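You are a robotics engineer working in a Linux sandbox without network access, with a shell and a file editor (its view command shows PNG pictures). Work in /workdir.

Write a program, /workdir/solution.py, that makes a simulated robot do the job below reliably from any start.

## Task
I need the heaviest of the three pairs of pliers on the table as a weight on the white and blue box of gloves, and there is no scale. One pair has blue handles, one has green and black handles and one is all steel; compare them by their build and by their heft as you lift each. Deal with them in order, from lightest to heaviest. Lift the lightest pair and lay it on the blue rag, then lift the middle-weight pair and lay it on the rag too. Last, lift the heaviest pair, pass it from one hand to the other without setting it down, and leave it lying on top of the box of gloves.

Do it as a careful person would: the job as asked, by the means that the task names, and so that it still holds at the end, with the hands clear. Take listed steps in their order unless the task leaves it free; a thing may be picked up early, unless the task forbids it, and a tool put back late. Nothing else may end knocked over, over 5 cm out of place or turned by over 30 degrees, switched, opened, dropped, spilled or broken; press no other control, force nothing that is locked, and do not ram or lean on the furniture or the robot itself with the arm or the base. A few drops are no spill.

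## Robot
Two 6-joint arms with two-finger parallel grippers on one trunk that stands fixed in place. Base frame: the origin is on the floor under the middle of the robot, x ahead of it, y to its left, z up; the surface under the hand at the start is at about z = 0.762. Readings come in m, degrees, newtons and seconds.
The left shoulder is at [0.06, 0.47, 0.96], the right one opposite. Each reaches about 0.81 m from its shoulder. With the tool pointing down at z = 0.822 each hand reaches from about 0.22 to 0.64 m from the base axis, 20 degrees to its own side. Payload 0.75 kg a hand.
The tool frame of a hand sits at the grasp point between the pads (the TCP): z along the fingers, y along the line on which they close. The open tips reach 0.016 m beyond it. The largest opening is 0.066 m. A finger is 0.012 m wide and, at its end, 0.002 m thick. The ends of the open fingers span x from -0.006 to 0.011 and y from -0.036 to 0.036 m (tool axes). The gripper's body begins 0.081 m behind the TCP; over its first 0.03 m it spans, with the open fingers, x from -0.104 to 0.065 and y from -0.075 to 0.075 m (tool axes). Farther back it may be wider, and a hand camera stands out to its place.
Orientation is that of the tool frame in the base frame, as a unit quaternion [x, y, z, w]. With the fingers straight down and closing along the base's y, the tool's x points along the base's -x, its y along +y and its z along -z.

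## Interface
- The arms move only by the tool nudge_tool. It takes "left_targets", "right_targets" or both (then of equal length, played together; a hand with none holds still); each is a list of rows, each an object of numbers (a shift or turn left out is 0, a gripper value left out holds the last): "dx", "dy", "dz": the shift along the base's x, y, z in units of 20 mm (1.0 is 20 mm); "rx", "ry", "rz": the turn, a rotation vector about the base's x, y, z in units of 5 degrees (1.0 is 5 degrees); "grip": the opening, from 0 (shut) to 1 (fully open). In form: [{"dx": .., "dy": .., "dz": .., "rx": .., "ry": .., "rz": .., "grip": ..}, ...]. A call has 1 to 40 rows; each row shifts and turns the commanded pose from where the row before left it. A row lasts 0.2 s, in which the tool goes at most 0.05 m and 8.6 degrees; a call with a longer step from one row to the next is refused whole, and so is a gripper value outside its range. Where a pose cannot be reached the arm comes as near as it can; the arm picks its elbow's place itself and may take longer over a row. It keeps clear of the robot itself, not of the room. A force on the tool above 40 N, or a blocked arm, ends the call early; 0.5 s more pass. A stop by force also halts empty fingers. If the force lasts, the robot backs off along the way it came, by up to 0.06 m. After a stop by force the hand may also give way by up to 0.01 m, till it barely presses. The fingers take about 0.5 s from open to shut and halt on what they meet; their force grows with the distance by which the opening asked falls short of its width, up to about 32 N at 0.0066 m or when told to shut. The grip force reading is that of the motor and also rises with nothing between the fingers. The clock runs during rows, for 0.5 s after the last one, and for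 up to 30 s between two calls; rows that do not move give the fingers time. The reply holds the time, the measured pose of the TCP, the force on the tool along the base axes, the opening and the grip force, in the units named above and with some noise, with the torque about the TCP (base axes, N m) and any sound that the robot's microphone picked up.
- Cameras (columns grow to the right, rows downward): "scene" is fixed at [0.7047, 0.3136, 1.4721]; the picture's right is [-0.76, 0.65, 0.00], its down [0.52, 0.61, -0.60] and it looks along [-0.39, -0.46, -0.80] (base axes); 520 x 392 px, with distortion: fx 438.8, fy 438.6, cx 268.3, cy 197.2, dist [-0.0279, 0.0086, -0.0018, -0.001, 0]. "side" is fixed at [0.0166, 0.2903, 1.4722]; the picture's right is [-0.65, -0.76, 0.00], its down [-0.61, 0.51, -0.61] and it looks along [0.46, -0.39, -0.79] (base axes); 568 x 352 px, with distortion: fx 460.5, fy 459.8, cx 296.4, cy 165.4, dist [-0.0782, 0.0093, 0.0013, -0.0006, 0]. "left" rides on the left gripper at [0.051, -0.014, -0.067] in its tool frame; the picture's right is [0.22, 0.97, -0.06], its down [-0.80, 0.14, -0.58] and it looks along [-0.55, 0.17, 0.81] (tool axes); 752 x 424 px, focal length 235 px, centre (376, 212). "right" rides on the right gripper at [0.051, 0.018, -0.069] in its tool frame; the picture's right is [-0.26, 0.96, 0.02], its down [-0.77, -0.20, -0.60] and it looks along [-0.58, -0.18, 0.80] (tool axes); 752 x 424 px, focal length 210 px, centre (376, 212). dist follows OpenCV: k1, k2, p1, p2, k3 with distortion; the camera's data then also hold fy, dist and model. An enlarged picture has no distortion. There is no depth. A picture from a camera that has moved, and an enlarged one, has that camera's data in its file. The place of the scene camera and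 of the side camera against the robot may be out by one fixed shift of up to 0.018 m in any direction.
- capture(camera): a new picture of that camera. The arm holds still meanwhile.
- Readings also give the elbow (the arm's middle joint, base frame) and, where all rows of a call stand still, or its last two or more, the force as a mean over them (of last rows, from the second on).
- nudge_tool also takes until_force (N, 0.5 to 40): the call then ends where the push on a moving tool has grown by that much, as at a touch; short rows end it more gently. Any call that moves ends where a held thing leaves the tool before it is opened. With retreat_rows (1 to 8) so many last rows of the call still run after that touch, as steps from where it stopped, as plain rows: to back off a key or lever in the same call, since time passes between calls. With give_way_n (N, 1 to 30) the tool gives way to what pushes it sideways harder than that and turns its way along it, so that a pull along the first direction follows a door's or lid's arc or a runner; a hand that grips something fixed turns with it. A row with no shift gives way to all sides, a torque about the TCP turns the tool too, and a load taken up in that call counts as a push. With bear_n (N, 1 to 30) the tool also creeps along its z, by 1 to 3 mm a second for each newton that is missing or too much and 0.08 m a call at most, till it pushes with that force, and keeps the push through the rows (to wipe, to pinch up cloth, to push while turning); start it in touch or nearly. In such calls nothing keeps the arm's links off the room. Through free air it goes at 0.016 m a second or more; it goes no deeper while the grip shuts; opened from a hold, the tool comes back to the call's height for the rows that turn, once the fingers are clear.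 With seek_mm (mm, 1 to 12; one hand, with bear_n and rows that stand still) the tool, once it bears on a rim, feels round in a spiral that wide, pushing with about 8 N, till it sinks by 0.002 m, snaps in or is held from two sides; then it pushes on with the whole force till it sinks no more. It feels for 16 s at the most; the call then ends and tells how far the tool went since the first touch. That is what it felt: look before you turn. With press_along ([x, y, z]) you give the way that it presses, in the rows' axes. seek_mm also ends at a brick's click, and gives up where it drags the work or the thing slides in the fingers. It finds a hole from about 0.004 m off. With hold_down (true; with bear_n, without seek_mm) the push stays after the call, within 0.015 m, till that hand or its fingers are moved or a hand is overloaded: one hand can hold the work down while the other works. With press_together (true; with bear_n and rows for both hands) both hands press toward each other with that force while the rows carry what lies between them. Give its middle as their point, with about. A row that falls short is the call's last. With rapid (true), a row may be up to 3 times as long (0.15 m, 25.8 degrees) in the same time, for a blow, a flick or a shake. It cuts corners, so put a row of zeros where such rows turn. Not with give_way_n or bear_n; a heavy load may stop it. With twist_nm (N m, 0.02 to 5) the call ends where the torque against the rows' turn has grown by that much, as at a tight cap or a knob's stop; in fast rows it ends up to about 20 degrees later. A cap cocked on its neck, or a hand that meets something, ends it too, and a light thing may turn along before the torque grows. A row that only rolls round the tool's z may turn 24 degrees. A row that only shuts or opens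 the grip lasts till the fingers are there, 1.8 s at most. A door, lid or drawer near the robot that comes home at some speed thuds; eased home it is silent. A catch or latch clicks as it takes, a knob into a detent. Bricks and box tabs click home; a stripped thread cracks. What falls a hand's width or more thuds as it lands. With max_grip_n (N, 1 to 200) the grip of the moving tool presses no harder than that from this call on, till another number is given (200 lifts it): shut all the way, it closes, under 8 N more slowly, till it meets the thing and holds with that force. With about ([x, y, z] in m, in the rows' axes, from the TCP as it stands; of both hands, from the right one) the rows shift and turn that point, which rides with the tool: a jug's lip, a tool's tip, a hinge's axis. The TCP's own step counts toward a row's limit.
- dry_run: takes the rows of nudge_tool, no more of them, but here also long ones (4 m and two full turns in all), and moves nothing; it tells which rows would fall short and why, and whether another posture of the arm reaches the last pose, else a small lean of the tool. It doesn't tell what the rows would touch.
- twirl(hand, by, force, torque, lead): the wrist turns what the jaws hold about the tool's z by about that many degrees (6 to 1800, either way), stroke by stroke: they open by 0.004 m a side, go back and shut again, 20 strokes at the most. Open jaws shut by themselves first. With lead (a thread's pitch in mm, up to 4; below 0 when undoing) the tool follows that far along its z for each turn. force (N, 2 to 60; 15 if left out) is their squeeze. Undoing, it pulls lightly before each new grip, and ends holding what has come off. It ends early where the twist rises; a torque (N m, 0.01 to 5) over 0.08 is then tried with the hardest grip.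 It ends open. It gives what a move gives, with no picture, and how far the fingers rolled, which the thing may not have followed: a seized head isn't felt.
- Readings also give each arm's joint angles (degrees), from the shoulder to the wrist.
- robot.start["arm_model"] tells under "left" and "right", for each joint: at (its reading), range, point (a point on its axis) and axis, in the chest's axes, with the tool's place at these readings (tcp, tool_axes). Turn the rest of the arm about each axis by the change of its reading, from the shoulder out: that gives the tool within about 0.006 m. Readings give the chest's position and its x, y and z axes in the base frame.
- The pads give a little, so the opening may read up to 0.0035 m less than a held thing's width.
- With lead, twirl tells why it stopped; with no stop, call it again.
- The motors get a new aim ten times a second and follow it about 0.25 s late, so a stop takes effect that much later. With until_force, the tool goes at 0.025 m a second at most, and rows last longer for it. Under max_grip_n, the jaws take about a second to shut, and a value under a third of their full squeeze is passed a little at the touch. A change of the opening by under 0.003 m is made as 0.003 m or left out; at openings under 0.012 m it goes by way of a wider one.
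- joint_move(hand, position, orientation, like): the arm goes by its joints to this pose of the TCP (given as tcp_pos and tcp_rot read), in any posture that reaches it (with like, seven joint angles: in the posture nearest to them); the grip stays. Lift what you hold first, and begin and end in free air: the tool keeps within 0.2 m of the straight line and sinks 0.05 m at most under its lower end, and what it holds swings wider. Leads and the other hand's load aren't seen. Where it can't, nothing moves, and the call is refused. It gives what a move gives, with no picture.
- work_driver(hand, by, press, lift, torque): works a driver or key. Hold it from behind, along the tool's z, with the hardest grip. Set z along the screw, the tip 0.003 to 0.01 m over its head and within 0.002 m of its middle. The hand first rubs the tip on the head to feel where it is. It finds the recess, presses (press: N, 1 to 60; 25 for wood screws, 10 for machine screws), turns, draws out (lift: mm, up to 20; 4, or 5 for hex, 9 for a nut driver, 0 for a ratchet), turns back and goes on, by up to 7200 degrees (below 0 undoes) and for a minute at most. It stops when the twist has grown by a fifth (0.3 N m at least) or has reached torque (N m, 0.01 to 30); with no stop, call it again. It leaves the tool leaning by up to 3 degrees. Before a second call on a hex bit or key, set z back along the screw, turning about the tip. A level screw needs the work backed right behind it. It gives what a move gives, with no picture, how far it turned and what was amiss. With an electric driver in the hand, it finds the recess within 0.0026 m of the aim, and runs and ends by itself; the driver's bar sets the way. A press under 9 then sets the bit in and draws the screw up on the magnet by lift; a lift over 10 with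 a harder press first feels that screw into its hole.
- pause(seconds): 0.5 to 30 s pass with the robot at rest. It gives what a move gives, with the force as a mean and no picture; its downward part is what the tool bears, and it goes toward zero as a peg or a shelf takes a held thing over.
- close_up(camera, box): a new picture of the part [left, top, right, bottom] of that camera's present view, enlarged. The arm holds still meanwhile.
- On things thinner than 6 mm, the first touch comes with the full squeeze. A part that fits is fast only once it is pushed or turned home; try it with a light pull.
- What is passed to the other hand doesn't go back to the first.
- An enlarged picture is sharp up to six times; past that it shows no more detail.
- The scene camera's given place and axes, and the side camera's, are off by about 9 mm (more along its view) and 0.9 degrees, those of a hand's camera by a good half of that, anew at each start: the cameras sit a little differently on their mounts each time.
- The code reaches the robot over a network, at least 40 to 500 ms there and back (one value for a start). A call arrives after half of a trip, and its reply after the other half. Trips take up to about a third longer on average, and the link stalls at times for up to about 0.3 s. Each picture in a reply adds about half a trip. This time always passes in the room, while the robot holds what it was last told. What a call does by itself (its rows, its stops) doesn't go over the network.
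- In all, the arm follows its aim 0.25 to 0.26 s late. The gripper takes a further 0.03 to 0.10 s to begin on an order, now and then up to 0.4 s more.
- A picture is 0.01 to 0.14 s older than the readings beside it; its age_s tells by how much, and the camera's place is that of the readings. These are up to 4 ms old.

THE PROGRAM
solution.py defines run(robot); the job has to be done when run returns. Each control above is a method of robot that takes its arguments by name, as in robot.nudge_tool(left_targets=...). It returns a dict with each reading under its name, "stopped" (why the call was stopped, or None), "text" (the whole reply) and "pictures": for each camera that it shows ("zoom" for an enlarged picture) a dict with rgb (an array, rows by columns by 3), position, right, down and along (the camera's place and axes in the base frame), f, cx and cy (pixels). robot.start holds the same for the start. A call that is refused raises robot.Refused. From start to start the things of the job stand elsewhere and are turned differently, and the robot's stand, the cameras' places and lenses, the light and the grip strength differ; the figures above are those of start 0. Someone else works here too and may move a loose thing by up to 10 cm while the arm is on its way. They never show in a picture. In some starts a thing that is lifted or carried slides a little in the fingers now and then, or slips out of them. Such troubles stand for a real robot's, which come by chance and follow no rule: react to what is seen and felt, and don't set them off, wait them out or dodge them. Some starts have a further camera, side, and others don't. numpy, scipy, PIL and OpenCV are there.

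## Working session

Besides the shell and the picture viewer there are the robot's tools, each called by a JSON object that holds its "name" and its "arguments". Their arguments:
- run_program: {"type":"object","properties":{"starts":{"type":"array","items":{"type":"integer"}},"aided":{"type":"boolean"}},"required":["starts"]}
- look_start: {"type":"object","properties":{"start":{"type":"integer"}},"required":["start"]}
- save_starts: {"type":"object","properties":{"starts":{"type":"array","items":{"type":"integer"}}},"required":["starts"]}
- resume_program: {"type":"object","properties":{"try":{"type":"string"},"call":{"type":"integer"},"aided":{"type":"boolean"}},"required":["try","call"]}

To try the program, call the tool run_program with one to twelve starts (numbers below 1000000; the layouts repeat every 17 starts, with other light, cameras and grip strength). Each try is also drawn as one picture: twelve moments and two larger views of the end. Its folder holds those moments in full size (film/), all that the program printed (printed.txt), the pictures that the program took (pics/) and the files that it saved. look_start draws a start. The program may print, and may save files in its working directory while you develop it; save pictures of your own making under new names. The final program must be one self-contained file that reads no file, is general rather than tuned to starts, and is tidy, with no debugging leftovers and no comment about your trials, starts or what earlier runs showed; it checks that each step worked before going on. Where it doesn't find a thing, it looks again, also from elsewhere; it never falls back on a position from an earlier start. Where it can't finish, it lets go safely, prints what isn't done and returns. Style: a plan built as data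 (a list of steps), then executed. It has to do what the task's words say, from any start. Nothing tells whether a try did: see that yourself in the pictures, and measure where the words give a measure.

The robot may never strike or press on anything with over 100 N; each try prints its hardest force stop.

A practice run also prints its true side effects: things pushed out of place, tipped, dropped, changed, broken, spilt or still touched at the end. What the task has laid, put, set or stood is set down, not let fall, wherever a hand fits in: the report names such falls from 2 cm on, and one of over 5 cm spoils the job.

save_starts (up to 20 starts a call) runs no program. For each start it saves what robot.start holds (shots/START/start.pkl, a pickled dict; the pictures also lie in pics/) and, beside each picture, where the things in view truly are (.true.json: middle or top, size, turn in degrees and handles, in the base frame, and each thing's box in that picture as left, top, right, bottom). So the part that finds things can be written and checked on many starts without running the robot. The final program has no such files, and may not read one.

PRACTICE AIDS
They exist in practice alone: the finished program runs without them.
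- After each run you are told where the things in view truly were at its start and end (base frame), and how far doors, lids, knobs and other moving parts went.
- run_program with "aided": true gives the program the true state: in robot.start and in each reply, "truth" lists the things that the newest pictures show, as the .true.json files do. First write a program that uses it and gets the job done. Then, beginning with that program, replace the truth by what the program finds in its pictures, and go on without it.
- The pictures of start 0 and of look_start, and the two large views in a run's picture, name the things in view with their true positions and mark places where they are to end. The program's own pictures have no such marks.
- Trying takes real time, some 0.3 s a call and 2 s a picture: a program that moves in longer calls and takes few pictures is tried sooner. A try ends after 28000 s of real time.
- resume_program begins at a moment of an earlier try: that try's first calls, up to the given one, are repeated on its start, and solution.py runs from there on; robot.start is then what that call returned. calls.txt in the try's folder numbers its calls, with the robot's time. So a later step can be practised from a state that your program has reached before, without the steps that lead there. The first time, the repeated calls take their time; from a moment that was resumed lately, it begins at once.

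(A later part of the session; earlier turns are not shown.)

```bash
cd /workdir && cat src/p2_vision.py
```

```text
# ---------------------------------------------------------------- seeing

def blur(image, sigma):
    return cv2.GaussianBlur(image, (0, 0), sigma)


def sample(image, u, v):
    return cv2.remap(image, u.astype(np.float32), v.astype(np.float32), cv2.INTER_LINEAR)


def edge_field(image):
    """Edge strength against the surroundings, as a vector at twice the edge's angle."""
    soft = blur(np.sqrt(image + 0.03), 0.7)
    gx, gy = cv2.Scharr(soft, -1, 1, 0) / 32, cv2.Scharr(soft, -1, 0, 1) / 32
    xx, yy, xy = (gx * gx).mean(2), (gy * gy).mean(2), (gx * gy).mean(2)
    scale = np.sqrt((xx + yy + 1e-8) * (blur(xx + yy, 2.0) + 0.012 ** 2))
    return np.dstack([(yy - xx) / scale, -2 * xy / scale])


def colour_map(image, colour):
    """How much each pixel has the colour, 0 to 1, in a picture where the table is (1, 1, 1)."""
    r, g, b = np.moveaxis(blur(image, 0.8), -1, 0)
    blueness = (b - r) / (b + r + 0.15)
    cyan = (g - r) / np.maximum(b - r, 0.03)
    yellow = (g - b) / np.maximum(r - b, 0.03)
    recipes = {
        "dark": lambda: ramp((r + g + b) / 3, 0.6, 0.35),
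        "blue": lambda: ramp(blueness, 0.04, 0.16),
        "navy": lambda: ramp(blueness, 0.1, 0.22) * ramp(cyan, 0.48, 0.3),
        "teal": lambda: ramp(blueness, 0.03, 0.1) * ramp(cyan, 0.25, 0.42) * ramp(r, 0.8, 0.65),
        "green": lambda: ramp((g - np.maximum(r, b)) / (g + 0.15), 0.05, 0.16),
        "orange": lambda: ramp(-blueness, 0.25, 0.4) * ramp(yellow, 0.62, 0.52) * ramp(yellow, 0.1, 0.2),
        "yellow": lambda: ramp(-blueness, 0.12, 0.22) * ramp(yellow, 0.55, 0.68) * ramp(yellow, 1.3, 1.1),
    }
    return recipes[colour]().astype(np.float32)


class View:
    """A picture with its camera: x of the pose is the picture's right, y its down."""

    def __init__(self, picture, pose=None):
        self.lens = np.array([[picture["f"], 0, picture["cx"] - 0.5],
                              [0, picture.get("fy", picture["f"]), picture["cy"] - 0.5], [0, 0, 1]])
        self.pose = camera_pose(picture) if pose is None else pose
        rgb = np.asarray(picture["rgb"], np.float32)
        self.clear = np.ones(rgb.shape[:2], np.float32)
        if picture.get("dist") is not None:
            rgb = cv2.undistort(rgb, self.lens, np.asarray(picture["dist"], float))
        pixels = rgb[::4, ::4].reshape(-1, 3)
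        palest = np.argsort(pixels.min(1))[int(0.85 * len(pixels)):int(0.97 * len(pixels))]
        self.image = rgb / np.maximum(pixels[palest].mean(0), 1)
        self.maps = {}

    @property
    def eye(self):
        return self.pose[:3, 3]

    def project(self, points):
        """Pixel columns and rows of points; those behind the camera land far outside."""
        seen = (points - self.eye) @ (self.pose[:3, :3] @ self.lens.T)
        depth = np.maximum(seen[..., 2], 1e-4)
        return np.where(seen[..., 2] > 1e-4, seen[..., 0] / depth, -1e4), seen[..., 1] / depth

    def rays(self, pixels):
        return np.c_[pixels, np.ones(len(pixels))] @ inverse(self.lens).T @ self.pose[:3, :3].T

    def hide_hull(self, corners):
        """Marks what a convex body close to the camera covers."""
        local = carry(inverse(self.pose), corners)
        local[:, 2] = np.maximum(local[:, 2], 3 * MM)
        pixels = ((local / local[:, 2:]) @ self.lens.T)[:, :2]
        hull = cv2.convexHull(pixels.astype(np.int32))
        cv2.fillConvexPoly(self.clear, hull, 0)
        cv2.polylines(self.clear, [hull], True, 0, 8)

    def hide_balls(self, balls):
        depths = (balls[:, :3] - self.eye) @ self.pose[:3, 2]
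        for u, v, radius, depth in zip(*self.project(balls[:, :3]), balls[:, 3], depths):
            if depth > 2 * radius:
                cv2.circle(self.clear, (int(u), int(v)), int(1.3 * radius * self.lens[0, 0] / depth) + 4, 0, -1)

    def map(self, cue, smear=0):
        """The edge field or a colour's map, blurred by so many pixels."""
        if (cue, smear) not in self.maps:
            if smear:
                found = blur(self.map(cue), smear) * (np.hypot(1, smear / 2) ** 0.7 if cue == "edge" else 1)
            elif cue == "edge":
                found = edge_field(self.image) * self.clear[..., None]
            else:
                found = colour_map(self.image, cue) * self.clear
            self.maps[cue, smear] = found.astype(np.float32)
        return self.maps[cue, smear]


def camera_pose(picture):
    pose = np.eye(4)
    pose[:3] = np.c_[picture["right"], picture["down"], picture["along"], picture["position"]]
    return pose


def base_cue(cue):
    return "edge" if cue == "foot" else cue.removeprefix("no ")


def swung(points, halves, hinge):
    """Points of pliers whose handles have moved apart by the angle hinge (or by each of many)."""
    flat = (points[:, 0] + 1j * points[:, 1]) * np.exp(0.5j * np.multiply.outer(hinge, halves))
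    return np.stack([flat.real, flat.imag, np.broadcast_to(points[:, 2], flat.shape)], -1)


@dataclass
class Sighting:
    """Where a thing is, how well its drawing matches there and how much of it showed."""
    shape: Shape
    pose: np.ndarray
    size: float = 1.0
    hinge: float = 0.0
    match: float = 0.0
    shown: float = 0.0

    def balls(self):
        """The balls that fill it, in its own frame."""
        balls = self.shape.balls
        return np.c_[swung(balls, self.shape.ball_halves, self.hinge), balls[:, 3]] * self.size

    def balls_in_place(self):
        return placed(self.pose, self.balls())

    def own_middle(self):
        """The middle of its bulk, in its own frame."""
        balls = self.balls()
        if not len(balls):
            return UP * self.shape.level * self.size
        return np.average(balls[:, :3], 0, balls[:, 3] ** 3)

    @property
    def middle(self):
        return carry(self.pose, self.own_middle()[None])[0]


def placed(pose, balls):
    centres = carry(pose, balls[..., :3])
    return np.concatenate([centres, np.broadcast_to(balls[..., 3:], centres.shape[:-1] + (1,))], -1)


def matches(shape, views, poses, sizes, hinges, smear=0.0):
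    """How well the drawing matches the views at each pose, and the share of it that they show."""
    points = carry(poses, swung(shape.points, shape.halves, hinges) * sizes[:, None, None])
    tangents = swung(shape.tangents, shape.halves, hinges) @ np.swapaxes(poses[:, :3, :3], 1, 2)
    total, shown = np.zeros(len(poses)), np.zeros(len(poses))
    for cue, weight in shape.weights.items():
        spots, ways = points[:, shape.cues == cue], tangents[:, shape.cues == cue]
        found, seen, most = 0, 1e-6, 0
        for view in views:
            distance = length(spots[0].mean(0) - view.eye)
            pixels = smear * view.lens[0, 0] / distance
            u, v = view.project(spots)
            values = sample(view.map(base_cue(cue), 2 ** round(np.log2(pixels)) if pixels > 0.8 else 0), u, v)
            if base_cue(cue) == "edge":
                du, dv = np.subtract(view.project(spots + ways * MM), (u, v))
                values = (values[..., 0] * (du * du - dv * dv) + values[..., 1] * 2 * du * dv)
                values /= du * du + dv * dv + 1e-9
            if cue == "foot":
                outward = np.cross(ways, poses[:, None, :3, 2])
                values *= 2 * (((view.eye - spots) * outward).sum(-1) > 0)
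            share = sample(view.clear, u, v).mean(1)
            found = found + values.mean(1) / distance ** 2
            seen = seen + share / distance ** 2
            most = np.maximum(most, share)
        total += weight * found / seen * np.sqrt(np.minimum(1, most / 0.8))
        shown += most * spots.shape[1] / points.shape[1]
    return total, shown


def refine(start, views, slide=5 * MM, spin=4 * DEG, rise=0.0, tip=0.0, grow=0.0, swing=0.0, rounds=12):
    """The best match near a sighting. The arguments tell about how far each part may be off."""
    random = np.random.default_rng(0)
    doubt = np.array([slide, slide, rise, tip, tip, spin, grow, swing])
    centre = start.own_middle()
    sight = start.pose[:3, :3].T @ (np.mean([view.eye for view in views], 0) - start.middle)
    slant = sight[:2] / sight[2] if sight[2] > 0.4 * length(sight) else np.zeros(2)

    def varied(steps):
        x, y, z, about_x, about_y, about_z, larger, wider = (steps * doubt).T
        sizes = np.exp(larger)
        poses = (start.pose @ shift(centre[0] + x + z * slant[0], centre[1] + y + z * slant[1], z)
                 @ turn("x", about_x) @ turn("y", about_y) @ turn("z", about_z)
                 @ shift(-centre[0] * sizes, -centre[1] * sizes))
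        return poses, start.size * sizes, np.clip(start.hinge + wider, *start.shape.hinge)

    mean, spread = np.zeros(8), np.eye(8)
    for _ in range(rounds):
        steps = np.r_[[mean], random.multivariate_normal(mean, spread, 140)]
        smear = 0.4 * slide * np.sqrt(np.linalg.eigvalsh(spread[:2, :2])[0])
        scores = matches(start.shape, views, *varied(steps), smear)[0] - 0.002 * (steps ** 2).sum(1)
        best = steps[np.argsort(-scores)[:18]]
        spread = 0.3 * spread + 0.7 * np.cov(best.T) + 0.3 * np.outer(best.mean(0) - mean, best.mean(0) - mean)
        mean = best.mean(0)
    result = varied(mean[None])
    return Sighting(start.shape, *(column[0] for column in (*result, *matches(start.shape, views, *result))))


def search(like, views, frame, reach, ways, hinges, count):
    """Likely places of a thing on the plane z = 0 of a frame, up to reach from its origin."""
    shape = like.shape
    cell = (2 if len(shape.balls) else 3) * MM
    rim = int(shape.radius * like.size / cell) + 4
    side = fft.next_fast_len(2 * (int(reach / cell) + rim), True)
    marks = (np.arange(side) - side // 2) * cell
    x, y = np.meshgrid(marks, marks)
    plane = carry(frame, np.dstack([x, y, np.full_like(x, shape.level * like.size)]))
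    colours = sorted({base_cue(cue) for cue in shape.weights} - {"edge"})
    layers, cover = np.zeros((side, side, 2 + len(colours)), np.float32), 1e-3
    for view in views:
        u, v = view.project(plane)
        top = sample(view.image, u, v)
        weight = cv2.erode(sample(view.clear, u, v), np.ones((5, 5))) / length(plane - view.eye) ** 4
        layers += np.dstack([edge_field(top)] + [colour_map(top, c) for c in colours]) * weight[..., None]
        cover = cover + weight
    spectrum = fft.rfft2(blur(layers / cover[..., None].astype(np.float32), 0.9), axes=(0, 1))

    trials = list(product(ways, hinges))
    best, which = np.full((side, side), -9.0), np.zeros((side, side), int)
    for index, (way, hinge) in enumerate(trials):
        points = carry(turn("z", way), swung(shape.points, shape.halves, hinge)) * like.size
        tx, ty, _ = carry(turn("z", way), swung(shape.tangents, shape.halves, hinge)).T
        columns, rows = np.rint(points[:, :2] / cell).astype(int).T
        stamp = np.zeros_like(layers)
        for cue, weight in shape.weights.items():
            mine = shape.cues == cue
            if cue == "edge":
                values = {0: (tx * tx - ty * ty)[mine], 1: (2 * tx * ty)[mine]}
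            else:
                values = {} if cue == "foot" else {2 + colours.index(base_cue(cue)): 1.0}
            for layer, value in values.items():
                np.add.at(stamp, (rows[mine], columns[mine], layer), value * weight / mine.sum())
        score = fft.irfft2((spectrum * fft.rfft2(stamp, axes=(0, 1)).conj()).sum(2), (side, side))
        which[score > best] = index
        best = np.maximum(best, score)
    best[np.maximum(abs(x), abs(y)) > reach] = -9
    peaks = np.argwhere((best == ndimage.maximum_filter(best, 7)) & (best > -9))
    found = []
    for row, column in sorted(peaks, key=lambda peak: -best[tuple(peak)])[:count]:
        way, hinge = trials[which[row, column]]
        pose = frame @ shift(marks[column], marks[row]) @ turn("z", way)
        found.append(Sighting(shape, pose, like.size, hinge, best[row, column]))
    return found


def common_spots(first, second, level):
    """Pixels in two views that show the same spots, and whether each spot is on the rag."""
    def texture(view):
        grey = blur(np.sqrt(view.image.mean(2)), 0.9)
        return np.clip(128 + 900 * (grey - blur(grey, 6)), 0, 255).astype(np.uint8)

    through_plane = np.eye(3) + np.outer(first.eye - second.eye, UP) / (level - first.eye[2])
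    warp = second.lens @ second.pose[:3, :3].T @ through_plane @ first.pose[:3, :3] @ inverse(first.lens)
    size, flags = first.clear.shape[::-1], cv2.WARP_INVERSE_MAP | cv2.INTER_LINEAR
    here, there = texture(first), cv2.warpPerspective(texture(second), warp, size, flags=flags)
    both = (first.clear * cv2.warpPerspective(second.clear, warp, size, flags=flags) > 0.99).astype(np.uint8)
    both = cv2.erode(both, np.ones((21, 21)), borderValue=0)
    cloth = cv2.erode(cloth_mask(first), np.ones((13, 13)))
    spots = [cv2.goodFeaturesToTrack(here, 150, 0.02, 6, mask=mask, blockSize=7)
             for mask in (both * cloth, both * (1 - cloth))]
    if spots[0] is None:
        return np.zeros((0, 2)), np.zeros((0, 2)), np.zeros(0, bool)
    spots = np.concatenate([some for some in spots if some is not None])
    moved, went, _ = cv2.calcOpticalFlowPyrLK(here, there, spots, None, winSize=(17, 17), maxLevel=2)
    back, came, _ = cv2.calcOpticalFlowPyrLK(there, here, moved, None, winSize=(17, 17), maxLevel=2)
    good = (went & came)[:, 0].astype(bool) & (length(back - spots)[:, 0] < 0.4)
    spots, moved = spots[good, 0], cv2.perspectiveTransform(moved, warp)[good, 0]
    return spots, moved, cloth[spots[:, 1].astype(int), spots[:, 0].astype(int)] > 0


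def cloth_mask(view):
    """The largest mottled blue patch of a picture that is ringed by the white table."""
    blue = (view.map("teal", 2) > 0.5).astype(np.uint8)
    blue = cv2.morphologyEx(ndimage.binary_fill_holes(blue).astype(np.uint8), cv2.MORPH_OPEN, np.ones((9, 9)))
    labels, count = ndimage.label(blue)
    pale = (view.image.min(2) > 0.7) & (view.clear > 0)

    def merit(label):
        patch = (labels == label).astype(np.uint8)
        ring = (cv2.dilate(patch, np.ones((25, 25))) > cv2.dilate(patch, np.ones((11, 11)))) & (view.clear > 0)
        return np.sqrt(patch.sum()) * (pale[ring].sum() / (ring.sum() + 1)) ** 3

    return (labels == max(range(1, count + 1), key=merit, default=-1)).astype(np.uint8)


def true_lean(views, level):
    """From views of the rag by one hand: the turn that its readings miss, and the rag's height."""
    pairs = [(i, j, *common_spots(views[i], views[j], level))
             for i in range(len(views)) for j in range(i + 1, len(views))]
    if sum(on_rag.sum() >= 12 for *_, on_rag in pairs) < 2:
        return None

    def misfit(guess):
        wobble = guess[4:].reshape(-1, 6) * np.repeat([0.4 * MM, 0.1 * DEG], 3)
        turns = Rotation.from_rotvec(guess[:3] * DEG + wobble[:, 3:]).as_matrix()
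        eyes = [view.eye + small[:3] for view, small in zip(views, wobble)]
        errors = []
        for i, j, here, there, on_rag in pairs:
            a, b = unit(views[i].rays(here)) @ turns[i].T, unit(views[j].rays(there)) @ turns[j].T
            spots = eyes[i] + a[on_rag] * (level + guess[3] * MM - eyes[i][2]) / a[on_rag, 2:]
            errors += [(unit(spots - eyes[j]) - b[on_rag]).ravel(),
                       (unit(np.cross(a, eyes[j] - eyes[i])) * b).sum(1)[~on_rag]]
        errors = np.concatenate(errors) * views[0].lens[0, 0] / 0.4
        return np.r_[np.sign(errors) * np.sqrt(np.log1p(errors ** 2)), guess[:3] / 4, guess[3] / 20, guess[4:]]

    best = least_squares(misfit, np.zeros(4 + 6 * len(views)), diff_step=None, max_nfev=60).x
    return best[:3] * DEG, level + best[3] * MM
```

```bash
cd /workdir && cat src/p3_arm.py src/p4_world.py src/p6_job.py
```

```text
# ---------------------------------------------------------------- the arms

TIP = shift(4 * MM, 0, 16 * MM)
FULL_OPENING = 66 * MM
FINGER_BALLS = MM * np.array([
    (-3.5, 1.5, -2, 2), (3.5, 1.5, -2, 2), (-4.5, 2.7, -7, 2.8), (4.5, 2.7, -7, 2.8),
    (-5, 4.5, -14, 4), (5, 4.5, -14, 4), (-8, 7, -24, 6.5), (5, 7, -24, 6.5),
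    (-11, 11, -38, 9), (7, 11, -38, 9), (-16, 17, -60, 16), (9, 17, -60, 16)])
FINGER_CORNERS = MM * np.array([
    (-5, -0.5, 0), (6, -0.5, 0), (6, 2, 0), (15, 19, -42), (24, 30, -66), (-30, 5, -72), (-30, 30, -72), (24, 5, -72)])
BODY_BALLS = MM * np.array(
    [(-4, y, -106, 30) for y in (-60, -30, 0, 30, 60)]
    + [(50, -14, -98, 17), (50, 14, -98, 17), (-92, -10, -146, 31), (-92, 10, -146, 31),
       (-50, 0, -140, 22), (-4, 0, -150, 42), (-4, 0, -205, 45)])


def hand_balls(opening):
    """Balls that fill a hand, from the point between its fingertips: fingers first, then body."""
    finger = FINGER_BALLS + np.multiply.outer(opening, (0, 0.5, 0, 0))[..., None, :]
    body = np.broadcast_to(BODY_BALLS, finger.shape[:-2] + BODY_BALLS.shape)
    return np.concatenate([finger, finger * (1, -1, 1, 1), body], -2)


class Linkage:
    """Kinematics of an arm. Its angles: pan, shoulder, elbow, forearm roll, wrist bend, tool roll."""

    def __init__(self, model, chest):
        self.shoulder, elbow, wrist = carry(chest, np.array(model["point"])[[1, 3, 5]])
        tool = np.eye(4)
        tool[:3] = np.c_[np.transpose(model["tool_axes"]), model["tcp"]]
        tool = chest @ tool
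        self.links = length(np.diff([self.shoulder, elbow, wrist, tool[:3, 3]], axis=0))
        rest = self.angles(tool)
        limits = []
        for own, joint in enumerate((0, 1, 3, 4, 5, 6)):
            axis = step_between(self.tool(rest), self.tool(rest + 0.1 * np.eye(6)[own]))[3:]
            sign = np.sign(axis @ chest[:3, :3] @ model["axis"][joint])
            limits.append(sorted(rest[own] + sign * (np.array(model["range"][joint]) - model["at"][joint]) * DEG))
        self.low, self.high = np.transpose(limits)
        self.low[[2, 4]] = np.maximum(self.low[[2, 4]], (18 * DEG, 8 * DEG))

    def angles(self, tool):
        upper, fore, hand = self.links
        wrist = tool[..., :3, 3] - hand * tool[..., :3, 2] - self.shoulder
        pan = np.arctan2(wrist[..., 1], wrist[..., 0])
        elbow = np.arccos(np.clip((length(wrist) ** 2 - upper ** 2 - fore ** 2) / (2 * upper * fore), -1, 1))
        shoulder = (-np.arctan2(wrist[..., 2], length(wrist[..., :2]))
                    - np.arctan2(fore * np.sin(elbow), upper + fore * np.cos(elbow)))
        rest = turn("y", -shoulder - elbow) @ turn("z", -pan) @ tool @ turn("y", -np.pi / 2)
        return np.stack([pan, shoulder, elbow, np.arctan2(rest[..., 1, 0], -rest[..., 2, 0]),
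                         np.arccos(np.clip(rest[..., 0, 0], -1, 1)),
                         np.arctan2(rest[..., 0, 1], rest[..., 0, 2])], -1)

    def forearm(self, angles):
        return (shift(*self.shoulder) @ turn("z", angles[..., 0]) @ turn("y", angles[..., 1])
                @ shift(self.links[0]) @ turn("y", angles[..., 2]))

    def tool(self, angles):
        return (self.forearm(angles) @ shift(self.links[1]) @ turn("x", angles[..., 3]) @ turn("y", angles[..., 4])
                @ turn("x", angles[..., 5]) @ shift(self.links[2]) @ turn("y", np.pi / 2))

    def leeway(self, angles):
        """How far the nearest joint is from its limit, a stretched elbow or a straight wrist."""
        return np.minimum(angles - self.low, self.high - angles).min(-1)


class Slipped(Trouble):
    """What a hand held has left its fingers."""


class Arm:
    """An arm with its hand and camera. Its pose is that of the point between the fingertips,
    corrected by what the camera has shown of the error in its readings."""

    def __init__(self, robot, side, readings):
        self.robot, self.side, self.readings = robot, side, readings
        chest = np.eye(4)
        chest[:3] = np.c_[np.transpose(readings["chest axes"]), readings["chest position"]]
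        self.linkage = Linkage(robot.start["arm_model"][side], chest)
        self.error = np.zeros(6)
        self.mount = inverse(self.pose) @ camera_pose(robot.start["pictures"][side])
        self.load = None

    def read(self, name):
        return np.array(self.readings[f"{self.side}_{name}"])

    def corrected(self, tool):
        tool = tool.copy()
        tool[..., :3, :3] = Rotation.from_rotvec(self.error[3:]).as_matrix() @ tool[..., :3, :3]
        tool[..., :3, 3] += self.error[:3]
        return tool @ TIP

    def angles_for(self, pose):
        tool = pose @ inverse(TIP)
        tool[..., :3, :3] = Rotation.from_rotvec(-self.error[3:]).as_matrix() @ tool[..., :3, :3]
        tool[..., :3, 3] -= self.error[:3]
        return self.linkage.angles(tool)

    def pose_for(self, angles):
        return self.corrected(self.linkage.tool(angles))

    def leeway(self, pose):
        return self.linkage.leeway(self.angles_for(pose))

    @property
    def pose(self):
        tool = shift(*self.read("tcp_pos"))
        tool[:3, :3] = Rotation.from_quat(self.read("tcp_rot")).as_matrix()
        return self.corrected(tool)

    @property
    def opening(self):
        return float(self.read("gripper_width"))

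    def balls(self, pose, opening):
        """Balls that fill the hand and the forearm at a pose."""
        forearm = np.array([(share * self.linkage.links[1], 0, 0, 0.042) for share in (0.2, 0.45, 0.65, 0.83)])
        return np.concatenate([placed(pose, hand_balls(opening)),
                               placed(self.linkage.forearm(self.angles_for(pose)), forearm)], -2)

    def send(self, rows, **options):
        try:
            reply = self.robot.nudge_tool(**{f"{self.side}_targets": rows}, **options)
        except self.robot.Refused as refusal:
            raise Trouble(f"a move of the {self.side} arm was refused: {refusal}") from refusal
        self.readings.update(reply)
        if self.load and self.opening < 5 * MM:
            raise Slipped(f"the pliers slipped out of the {self.side} hand")
        if reply["stopped"]:
            raise Trouble(f"the {self.side} arm {reply['stopped']}")

    def step(self, *steps, pace=1.0):
        """Shifts and turns the hand by each of the steps, in rows of a gentle length."""
        rows, pose = [], self.pose
        for step in steps:
            count = int(np.ceil(max(length(step[:3]) / 0.024, length(step[3:]) / (7 * DEG), 0.01) / pace))
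            for _ in range(count):
                last, pose = pose, nudged(pose, step / count)
                row = step_between(last @ inverse(TIP), pose @ inverse(TIP))
                row[3:] = Rotation.from_rotvec(-self.error[3:]).apply(row[3:])
                rows.append(dict(zip(("dx", "dy", "dz", "rx", "ry", "rz"),
                                     (row / np.repeat([0.02, 5 * DEG], 3)).tolist())))
        for first in range(0, len(rows), 40):
            self.send(rows[first:first + 40])

    def settle(self, goal, within=4 * MM, tries=4, pace=1.0):
        """Goes straight to a pose, making up for what the soft joints lag behind."""
        for attempt in range(tries):
            miss = step_between(self.pose, goal)
            if length(miss[:3]) < within and length(miss[3:]) < within / 0.1:
                break
            self.step(miss * (0.85 if attempt else 1), pace=pace)

    def follow(self, path, pace=1.0):
        """Runs through poses. The first stretch is short, to take up the lag early."""
        marks = [0, *range(3, len(path), 24), len(path)]
        for first, last in zip(marks, marks[1:]):
            poses = [self.pose, *path[first:last]]
            self.step(*map(step_between, poses, poses[1:]), pace=pace)

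    def grip(self, opening):
        self.send([{"grip": float(np.clip(opening / FULL_OPENING, 0, 1))}, {}])

    def picture(self):
        return self.robot.capture(camera=self.side)["pictures"][self.side]

    def view(self, picture=None, pose=None):
        """A view from the hand's camera, without the parts that the fingers cover."""
        pose = self.pose if pose is None else pose
        view = View(picture or self.picture(), pose @ self.mount)
        for side in (1, -1):
            view.hide_hull(carry(pose, (FINGER_CORNERS + (0, self.opening / 2, 0)) * (1, side, 1)))
        return view

    def find_fingers(self, pictures):
        """Corrects the camera's place on the hand by where the open fingers show."""
        views = [View(picture, self.mount) for picture in pictures]
        tries = [refine(Sighting(FINGERS, shift(z=z)), views, slide=5 * MM, rise=5 * MM, spin=0.1 * DEG, rounds=14)
                 for z in (-7 * MM, 0, 7 * MM)]
        best = max(tries, key=lambda sighting: sighting.match)
        self.mount = inverse(best.pose) @ self.mount
        return best.match


# ---------------------------------------------------------------- room to move

@dataclass
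class Solid:
    """An upright block with rounded corners; without length and width, a cylinder."""
    pose: np.ndarray
    half: tuple = (0.0, 0.0)
    radius: float = 0.0
    bottom: float = -1.0
    top: float = 0.0

    def gap(self, balls):
        local = carry(inverse(self.pose), balls[..., :3])
        beside = length(np.maximum(abs(local[..., :2]) - self.half, 0)) - self.radius
        beyond = np.maximum(local[..., 2] - self.top, self.bottom - local[..., 2])
        inside = np.minimum(np.maximum(beside, beyond), 0)
        return (np.hypot(np.maximum(beside, 0), np.maximum(beyond, 0)) + inside - balls[..., 3]).min(-1)


BOX_HALF = np.array([107.5, 61]) * MM
RAG_HALF = np.array([79, 79]) * MM
TRUNK = Solid(shift(), half=(0.17, 0.62), top=0.85)
BYSTANDERS = [
    dict(colour="orange", marks=[(x, y, z) for x, y in circle(0, 0, 14)[::6] for z in (12, 90, 105, 120, 135)],
         parts=[dict(radius=0.043, top=0.12), dict(radius=0.028, top=0.17), dict(radius=0.07, bottom=0.15, top=0.232)]),
    dict(colour="yellow", marks=[(x, y, 100) for radius in (15, 34) for x, y in circle(0, 0, radius)[::2]],
         parts=[dict(radius=0.042, top=0.105)]),
]


def gap_between(balls, others):
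    """The least gap between each stack of balls and the other balls."""
    apart = length(balls[..., :, None, :3] - others[..., None, :, :3])
    return (apart - balls[..., :, None, 3] - others[..., None, :, 3]).min((-1, -2))


@dataclass
class World:
    """What is known of the table and of the things on it."""
    table: float
    things: dict = field(default_factory=dict)
    bystanders: list = field(default_factory=list)

    def find_bystanders(self, views):
        """Places the tall things that the arms must stay clear of: the spray bottle and the jar."""
        x, y = np.meshgrid(np.arange(0.25, 0.95, 0.008), np.arange(-0.5, 0.75, 0.008))
        feet = np.c_[x.ravel(), y.ravel(), np.full(x.size, self.table)]
        self.bystanders = []
        for kind in BYSTANDERS:
            marks = feet[:, None] + np.array(kind["marks"]) * MM
            pixels = [view.project(marks) for view in views]
            found = sum(sample(view.map(kind["colour"]), *at).mean(1) for view, at in zip(views, pixels))
            seen = sum(sample(view.clear, *at).mean(1) for view, at in zip(views, pixels))
            score = found / (seen + 0.5)
            if score.max() > 0.35:
                foot = feet[score > 0.93 * score.max()].mean(0)
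                self.bystanders += [Solid(shift(*foot), **part) for part in kind["parts"]]

    def room(self, balls):
        """The least gap between each stack of balls and anything tall."""
        solids = [TRUNK, *self.bystanders]
        if BOX in self.things:
            box = self.things[BOX]
            solids.append(Solid(box.pose, BOX_HALF * box.size, top=box.shape.thickness * box.size))
        return np.min([solid.gap(balls) for solid in solids], 0)

    def height(self, balls):
        return (balls[..., 2] - balls[..., 3]).min(-1) - self.table

    def room_among_pliers(self, balls, but):
        others = [self.things[name].balls_in_place() for name in PLIERS if name != but and name in self.things]
        return gap_between(balls, np.concatenate(others)) if others else np.ones(balls.shape[:-2])


def shortfall(value, wanted, least):
    """A cost that is 0 from the wanted value up, 1 at the least, and prohibitive below that."""
    return np.where(value < least, np.inf, ramp(value, wanted, least) ** 2)


def travel(start, goal):
    return (abs(goal - start) * (1, 1, 1, 0.5, 0.5, 0.4)).sum(-1)


def route(arm, goal, world, other, floor=0.05):
    """Poses that take an arm and its load to the goal, clear of the things and the other arm."""
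    start, end = arm.angles_for(arm.pose), arm.angles_for(goal)
    obstacle = other.balls(other.pose, other.opening)
    if other.load:
        obstacle = np.r_[obstacle, placed(other.pose, other.load.balls_in_place())]

    def spare(angles):
        poses = arm.pose_for(angles)
        balls = arm.balls(poses, arm.opening)
        if arm.load:
            balls = np.concatenate([balls, placed(poses, arm.load.balls_in_place())], -2)
        return np.stack([world.room(balls) - 0.035, gap_between(balls, obstacle) - 0.04,
                         world.height(balls) - floor], -1)

    def leg(a, b):
        return np.linspace(a, b, int(travel(a, b) / (4 * DEG)) + 2)[1:]

    random = np.random.default_rng(0)
    needed = np.minimum(0, spare(np.array([start, end]))) - 3 * MM
    best = None
    for attempt in range(150):
        corners = [start, end]
        if attempt:
            poses = arm.pose_for(start + np.outer(random.uniform((0, 0.6), (0.4, 1)), end - start))
            scale = 0.02 + 0.0015 * attempt
            poses[:, :3, 3] += scale * ((-0.3, 0, 0.7) + random.normal(0, 0.4, 3) + random.normal(0, 0.25, (2, 3)))
            if arm.leeway(poses).min() < 0:
                continue
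            corners[1:1] = arm.angles_for(poses)
        angles = np.concatenate(list(map(leg, corners, corners[1:])))
        near = ramp(np.array([travel(start, angles), travel(end, angles)]), 0.6, 0.1)[..., None]
        worst = (spare(angles) - (needed[:, None] * near).min(0)).min()
        if best is None or worst > best[0]:
            best = worst, angles
        if worst >= 0:
            break
    if best[0] < -0.015:
        raise Trouble(f"no free way for the {arm.side} arm")
    return arm.pose_for(best[1])


def viewpoint(arm, window, spot, radius, heights, world, avoid=()):
    """A pose from which the hand's camera sees a patch of the table as squarely as it can."""
    steps = np.array([-0.45, -0.35, -0.26, -0.18, -0.11, -0.05, 0, 0.05, 0.11, 0.18, 0.26, 0.35, 0.45])
    x, y, z, way, lean = np.array(list(product(
        steps[steps < 0.12], steps, heights, np.arange(-150, 151, 30) * DEG, np.array([-12, 0, 14, 28]) * DEG))).T
    poses = shift(spot[0] + x, spot[1] + y, world.table + z) @ turn("z", way) @ turn("y", -lean) @ DOWN
    poses = poses[(arm.leeway(poses) > 8 * DEG) & (poses[:, 0, 3] > 0.24)]
    marks = np.r_[level_with(spot[2], circle(*spot[:2], radius)[:-1:2]), [spot] * 3]
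    shown = sample(window.clear, *window.project(carry(inverse(poses), marks))).mean(1)
    sight = (poses @ arm.mount)[:, :3, 3] - spot
    cost = (6 * (1 - shown) + 1.5 * np.arccos(unit(sight)[:, 2]) ** 2 + 3 * length(sight)
            + 0.3 * travel(arm.angles_for(arm.pose), arm.angles_for(poses)))
    for place in avoid:
        cost += 5 * ramp(length(poses[:, :3, 3] - place), 0.12, 0.04)
    best = np.argsort(cost)[:600]
    cost = cost[best] + shortfall(world.room(arm.balls(poses[best], FULL_OPENING)), 0.07, 0.04)
    return (poses[best[cost.argmin()]], cost.min()) if len(best) else (None, np.inf)


# ---------------------------------------------------------------- the steps

class Job:
    def __init__(self, robot):
        self.robot = robot
        readings = dict(robot.start)
        self.arms = [Arm(robot, side, readings) for side in ("left", "right")]
        self.world = World(table=0.762)
        self.windows = {arm: arm.view(robot.start["pictures"][arm.side], shift()) for arm in self.arms}
        self.overview = []

    def other(self, arm):
        return self.arms[1 - self.arms.index(arm)]

    def go(self, arm, goal, pace=1.0, floor=0.05):
        arm.follow(route(arm, goal, self.world, self.other(arm), floor), pace)
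        arm.settle(goal, within=6 * MM, tries=2)

    def park(self, arm):
        rest = shift(0.3, 0.95 * arm.linkage.shoulder[1], self.world.table + 0.27) @ DOWN
        if length(step_between(arm.pose, rest)[:3]) > 0.03:
            self.go(arm, rest, floor=0.13)

    def glimpse_rag(self, views):
        spots = []
        for view in views:
            pixels = np.argwhere(cloth_mask(view))[::7, ::-1]
            rays = view.rays(pixels)
            if len(rays) > 20 and rays[:, 2].max() < -0.1:
                points = view.eye + rays * (self.world.table - view.eye[2]) / rays[:, 2:]
                middle, sides, _ = cv2.minAreaRect(points[:, :2].astype(np.float32))
                if 0.06 < min(sides) and 0.11 < max(sides) < 0.26 and 0.2 < middle[0] < 0.8:
                    spots.append((*middle, self.world.table))
        print('glimpse', np.round(spots, 3).tolist())
        return min(np.array(spots), key=lambda spot: length(spots - spot).sum(), default=None)

    def calibrate(self, arm, spot):
        pose, _ = viewpoint(arm, self.windows[arm], spot, 0.14, (0.27,), self.world)
        inward = unit((arm.linkage.shoulder - pose[:3, 3]) * (1, 1, 0))
        shots = []
        for back, aside in ((0, 0), (0.045, 0.06), (0.045, -0.06)):
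            self.go(arm, shift(*(back * inward + aside * np.cross(UP, inward))) @ pose, floor=0.15)
            shots.append((arm.picture(), arm.angles_for(arm.pose)))
        print('fingers', arm.find_fingers([picture for picture, _ in shots]))
        found = true_lean([arm.view(picture, arm.pose_for(angles)) for picture, angles in shots], spot[2])
        print('lean', found)
        arm.error[3:], level = found
        if not self.overview:
            self.world.table = level - SHAPES[RAG][0].level
        arm.error[2] = self.world.table + SHAPES[RAG][0].level - level
        self.overview += [arm.view(picture, arm.pose_for(angles)) for picture, angles in shots]

    def survey(self):
        pictures = self.robot.start["pictures"]
        views = [View(pictures[name]) for name in pictures if name not in ("left", "right")]
        spot = self.glimpse_rag(views + [arm.view(pictures[arm.side]) for arm in self.arms])
        self.park(self.arms[1])
        for arm in self.arms:
            self.calibrate(arm, spot)
            for d in ((0.17, -0.08, 0), (0.02, -0.33, 0)):
                pose, _ = viewpoint(arm, self.windows[arm], spot + d, 0.14, (0.28,), self.world)
                self.go(arm, pose, floor=0.25)
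                arm.view()
            self.park(arm)


def run(robot):
    Job(robot).survey()
```

```bash
cd /workdir && ls runs | tail -20; ls runs/008_start17 runs/008_start17/pics; for d in runs/008*; do echo $d; cat $d/dev.txt; done; cat t2.py | head -50; nproc; free -g
```

```text
002_start1
003_start3
004_start3
005_start3
007_start5
008_start17
008_start18
008_start19
008_start20
008_start22
008_start23
008_start25
008_start27
008_start28
008_start29
008_start30
008_start32
runs/008_start17:
calls.txt
dev.txt
film
film.png
log.pkl
pics
printed.txt
solution.py

runs/008_start17/pics:
000_left.json
000_left.png
000_right.json
000_right.png
000_scene.json
000_scene.png
000_side.json
000_side.png
008_left.json
008_left.png
012_left.json
012_left.png
016_left.json
016_left.png
020_left.json
020_left.png
024_left.json
024_left.png
037_right.json
037_right.png
041_right.json
041_right.png
044_right.json
044_right.png
048_right.json
048_right.png
052_right.json
052_right.png
runs/008_start17
[0] glimpse [[0.422, 0.17, 0.762], [0.402, 0.181, 0.762], [0.415, 0.199, 0.762], [0.409, 0.175, 0.762]]
[12] fingers 1.226199939205196
[12] lean (array([-0.0535,  0.0191,  0.0214]), np.float64(0.7761588500063524))
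[33] fingers 1.6100866117192931
[33] lean (array([0.0454, 0.0141, 0.0023]), np.float64(0.7761818153714365))
[42] real s 85 cpu 2
runs/008_start18
[0] glimpse [[0.393, 0.15, 0.762], [0.381, 0.166, 0.762], [0.38, 0.144, 0.762], [0.399, 0.156, 0.762]]
[13] fingers 1.9157223907323822
[13] lean (array([ 0.0271, -0.0242, -0.071 ]), np.float64(0.7714157142646605))
[33] fingers 1.2220644611949187
[33] lean (array([ 0.0248, -0.0214,  0.0825]), np.float64(0.7760683497935235))
[42] real s 75 cpu 2
runs/008_start19
[0] glimpse [[0.363, 0.202, 0.762], [0.346, 0.243, 0.762], [0.358, 0.227, 0.762], [0.361, 0.189, 0.762]]
[12] fingers 1.61484742902665
[12] lean (array([-0.0035, -0.001 ,  0.0667]), np.float64(0.7800104902737074))
[33] fingers 1.5552608859145753
[33] lean (array([ 0.0473, -0.0216,  0.0264]), np.float64(0.7841792737115372))
[43] real s 87 cpu 2
runs/008_start20
[0] glimpse [[0.453, 0.199, 0.762], [0.439, 0.165, 0.762], [0.43, 0.189, 0.762], [0.458, 0.162, 0.762]]
[12] fingers 1.4325835056121925
[12] lean (array([ 0.0176, -0.033 , -0.0524]), np.float64(0.7680929290845175))
[33] fingers 1.853579602967699
[33] lean (array([ 0.0077, -0.083 ,  0.0576]), np.float64(0.7755756204989855))
[42] real s 72 cpu 2
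runs/008_start22
[0] glimpse [[0.321, 0.293, 0.762], [0.339, 0.256, 0.762], [0.357, 0.288, 0.762]]
[13] fingers 1.718149763922825
[13] lean (array([-0.0265,  0.0398, -0.0528]), np.float64(0.7689212514406125))
[33] fingers 1.4599462481395213
[33] lean (array([ 0.0476,  0.0198, -0.0476]), np.float64(0.7781862459745608))
[43] real s 91 cpu 2
runs/008_start23
[0] glimpse [[0.455, 0.246, 0.762], [0.456, 0.225, 0.762], [0.454, 0.229, 0.762], [0.463, 0.217, 0.762]]
[12] fingers 1.5898105441623789
[12] lean (array([-0.0048, -0.024 , -0.015 ]), np.float64(0.7794823801129964))
[32] fingers 1.7586293162050177
[32] lean (array([-0.0144, -0.0352,  0.0446]), np.float64(0.7746119284903499))
[42] real s 69 cpu 2
runs/008_start25
[0] glimpse [[0.401, 0.189, 0.762], [0.402, 0.238, 0.762], [0.409, 0.233, 0.762], [0.358, 0.232, 0.762]]
[12] fingers 1.639846846764673
[12] lean (array([-0.0395,  0.0054, -0.021 ]), np.float64(0.7791401456471887))
[31] fingers 1.568087428395899
[31] lean (array([-0.0153, -0.0378,  0.009 ]), np.float64(0.7801320165980362))
[40] real s 70 cpu 2
runs/008_start27
[0] glimpse [[0.413, -0.14, 0.762], [0.417, -0.134, 0.762], [0.435, -0.162, 0.762]]
[12] fingers 1.7355014212025088
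[12] lean (array([-0.0262,  0.0399,  0.0324]), np.float64(0.7668551803360625))
[34] fingers 1.7354538951998761
[34] lean (array([0.0527, 0.0509, 0.0083]), np.float64(0.7674114281909828))
[44] real s 84 cpu 2
runs/008_start28
[0] glimpse [[0.418, 0.25, 0.762], [0.425, 0.184, 0.762], [0.452, 0.197, 0.762], [0.424, 0.205, 0.762]]
[12] fingers 1.871892606662113
[12] lean (array([0.0009, 0.0312, 0.0026]), np.float64(0.7663655825484873))
[32] fingers 1.797632070070362
[32] lean (array([ 0.0351, -0.0216,  0.0118]), np.float64(0.7782479292869778))
[44] real s 75 cpu 2
runs/008_start29
[0] glimpse [[0.467, 0.136, 0.762], [0.441, 0.151, 0.762], [0.468, 0.151, 0.762], [0.451, 0.11, 0.762]]
[13] fingers 1.540417829961553
[13] lean (array([ 0.0025,  0.0715, -0.025 ]), np.float64(0.75084348762705))
[33] fingers 1.8519569720223874
[33] lean (array([ 0.0721,  0.0246, -0.0027]), np.float64(0.7763890003032101))
[42] real s 81 cpu 2
runs/008_start30
[0] glimpse [[0.405, 0.381, 0.762], [0.442, 0.359, 0.762], [0.419, 0.382, 0.762], [0.414, 0.341, 0.762]]
[13] fingers 1.5933451673104744
[13] lean (array([-0.0001,  0.0004, -0.0333]), np.float64(0.7769728639820852))
[32] fingers 1.3539786082010437
[32] lean (array([ 0.0199,  0.0813, -0.0156]), np.float64(0.7621755756350767))
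[43] real s 87 cpu 2
runs/008_start32
[0] glimpse [[0.389, 0.183, 0.762], [0.37, 0.155, 0.762], [0.387, 0.178, 0.762], [0.422, 0.191, 0.762]]
[12] fingers 1.4922186839870912
[12] lean (array([ 0.0296, -0.0178, -0.0161]), np.float64(0.7672213945094533))
[32] fingers 1.4366796130763455
[32] lean (array([0.0045, 0.025 , 0.005 ]), np.float64(0.7667670782409529))
[42] real s 77 cpu 2
import glob
exec(''.join(open(f).read() for f in sorted(glob.glob('src/p*.py'))))
import pickle,os,time,types,json
np.set_printoptions(precision=2,suppress=True,linewidth=200)
_p=print
for s in sorted(int(x) for x in os.listdir('shots')):
    st=pickle.load(open(f'shots/{s}/start.pkl','rb'))
    T={t['name']:t for f in glob.glob(f'shots/{s}/pics/*.true.json') for t in json.load(open(f))['things']}
    j=Job(types.SimpleNamespace(start=st));P=st['pictures']
    print=lambda *a:0
    V=[View(P['scene']),View(P['side'])]+[a.view(P[a.side]) for a in j.arms]
    e=[j.glimpse_rag([v]) for v in V];sp=j.glimpse_rag(V);t=time.time()
    vp=[viewpoint(a,j.windows[a],sp,.14,(.27,),j.world) for a in j.arms] if s<17 else []
    _p(s,[None if x is None else int(1000*length((x-T['blue rag']['centre'])[:2])) for x in e],[(p[:2,3],round(float(c),1)) for p,c in vp])
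2
               total        used        free      shared  buff/cache   available
Mem:               3           0           3           0           0           3
Swap:              0           0           0
```

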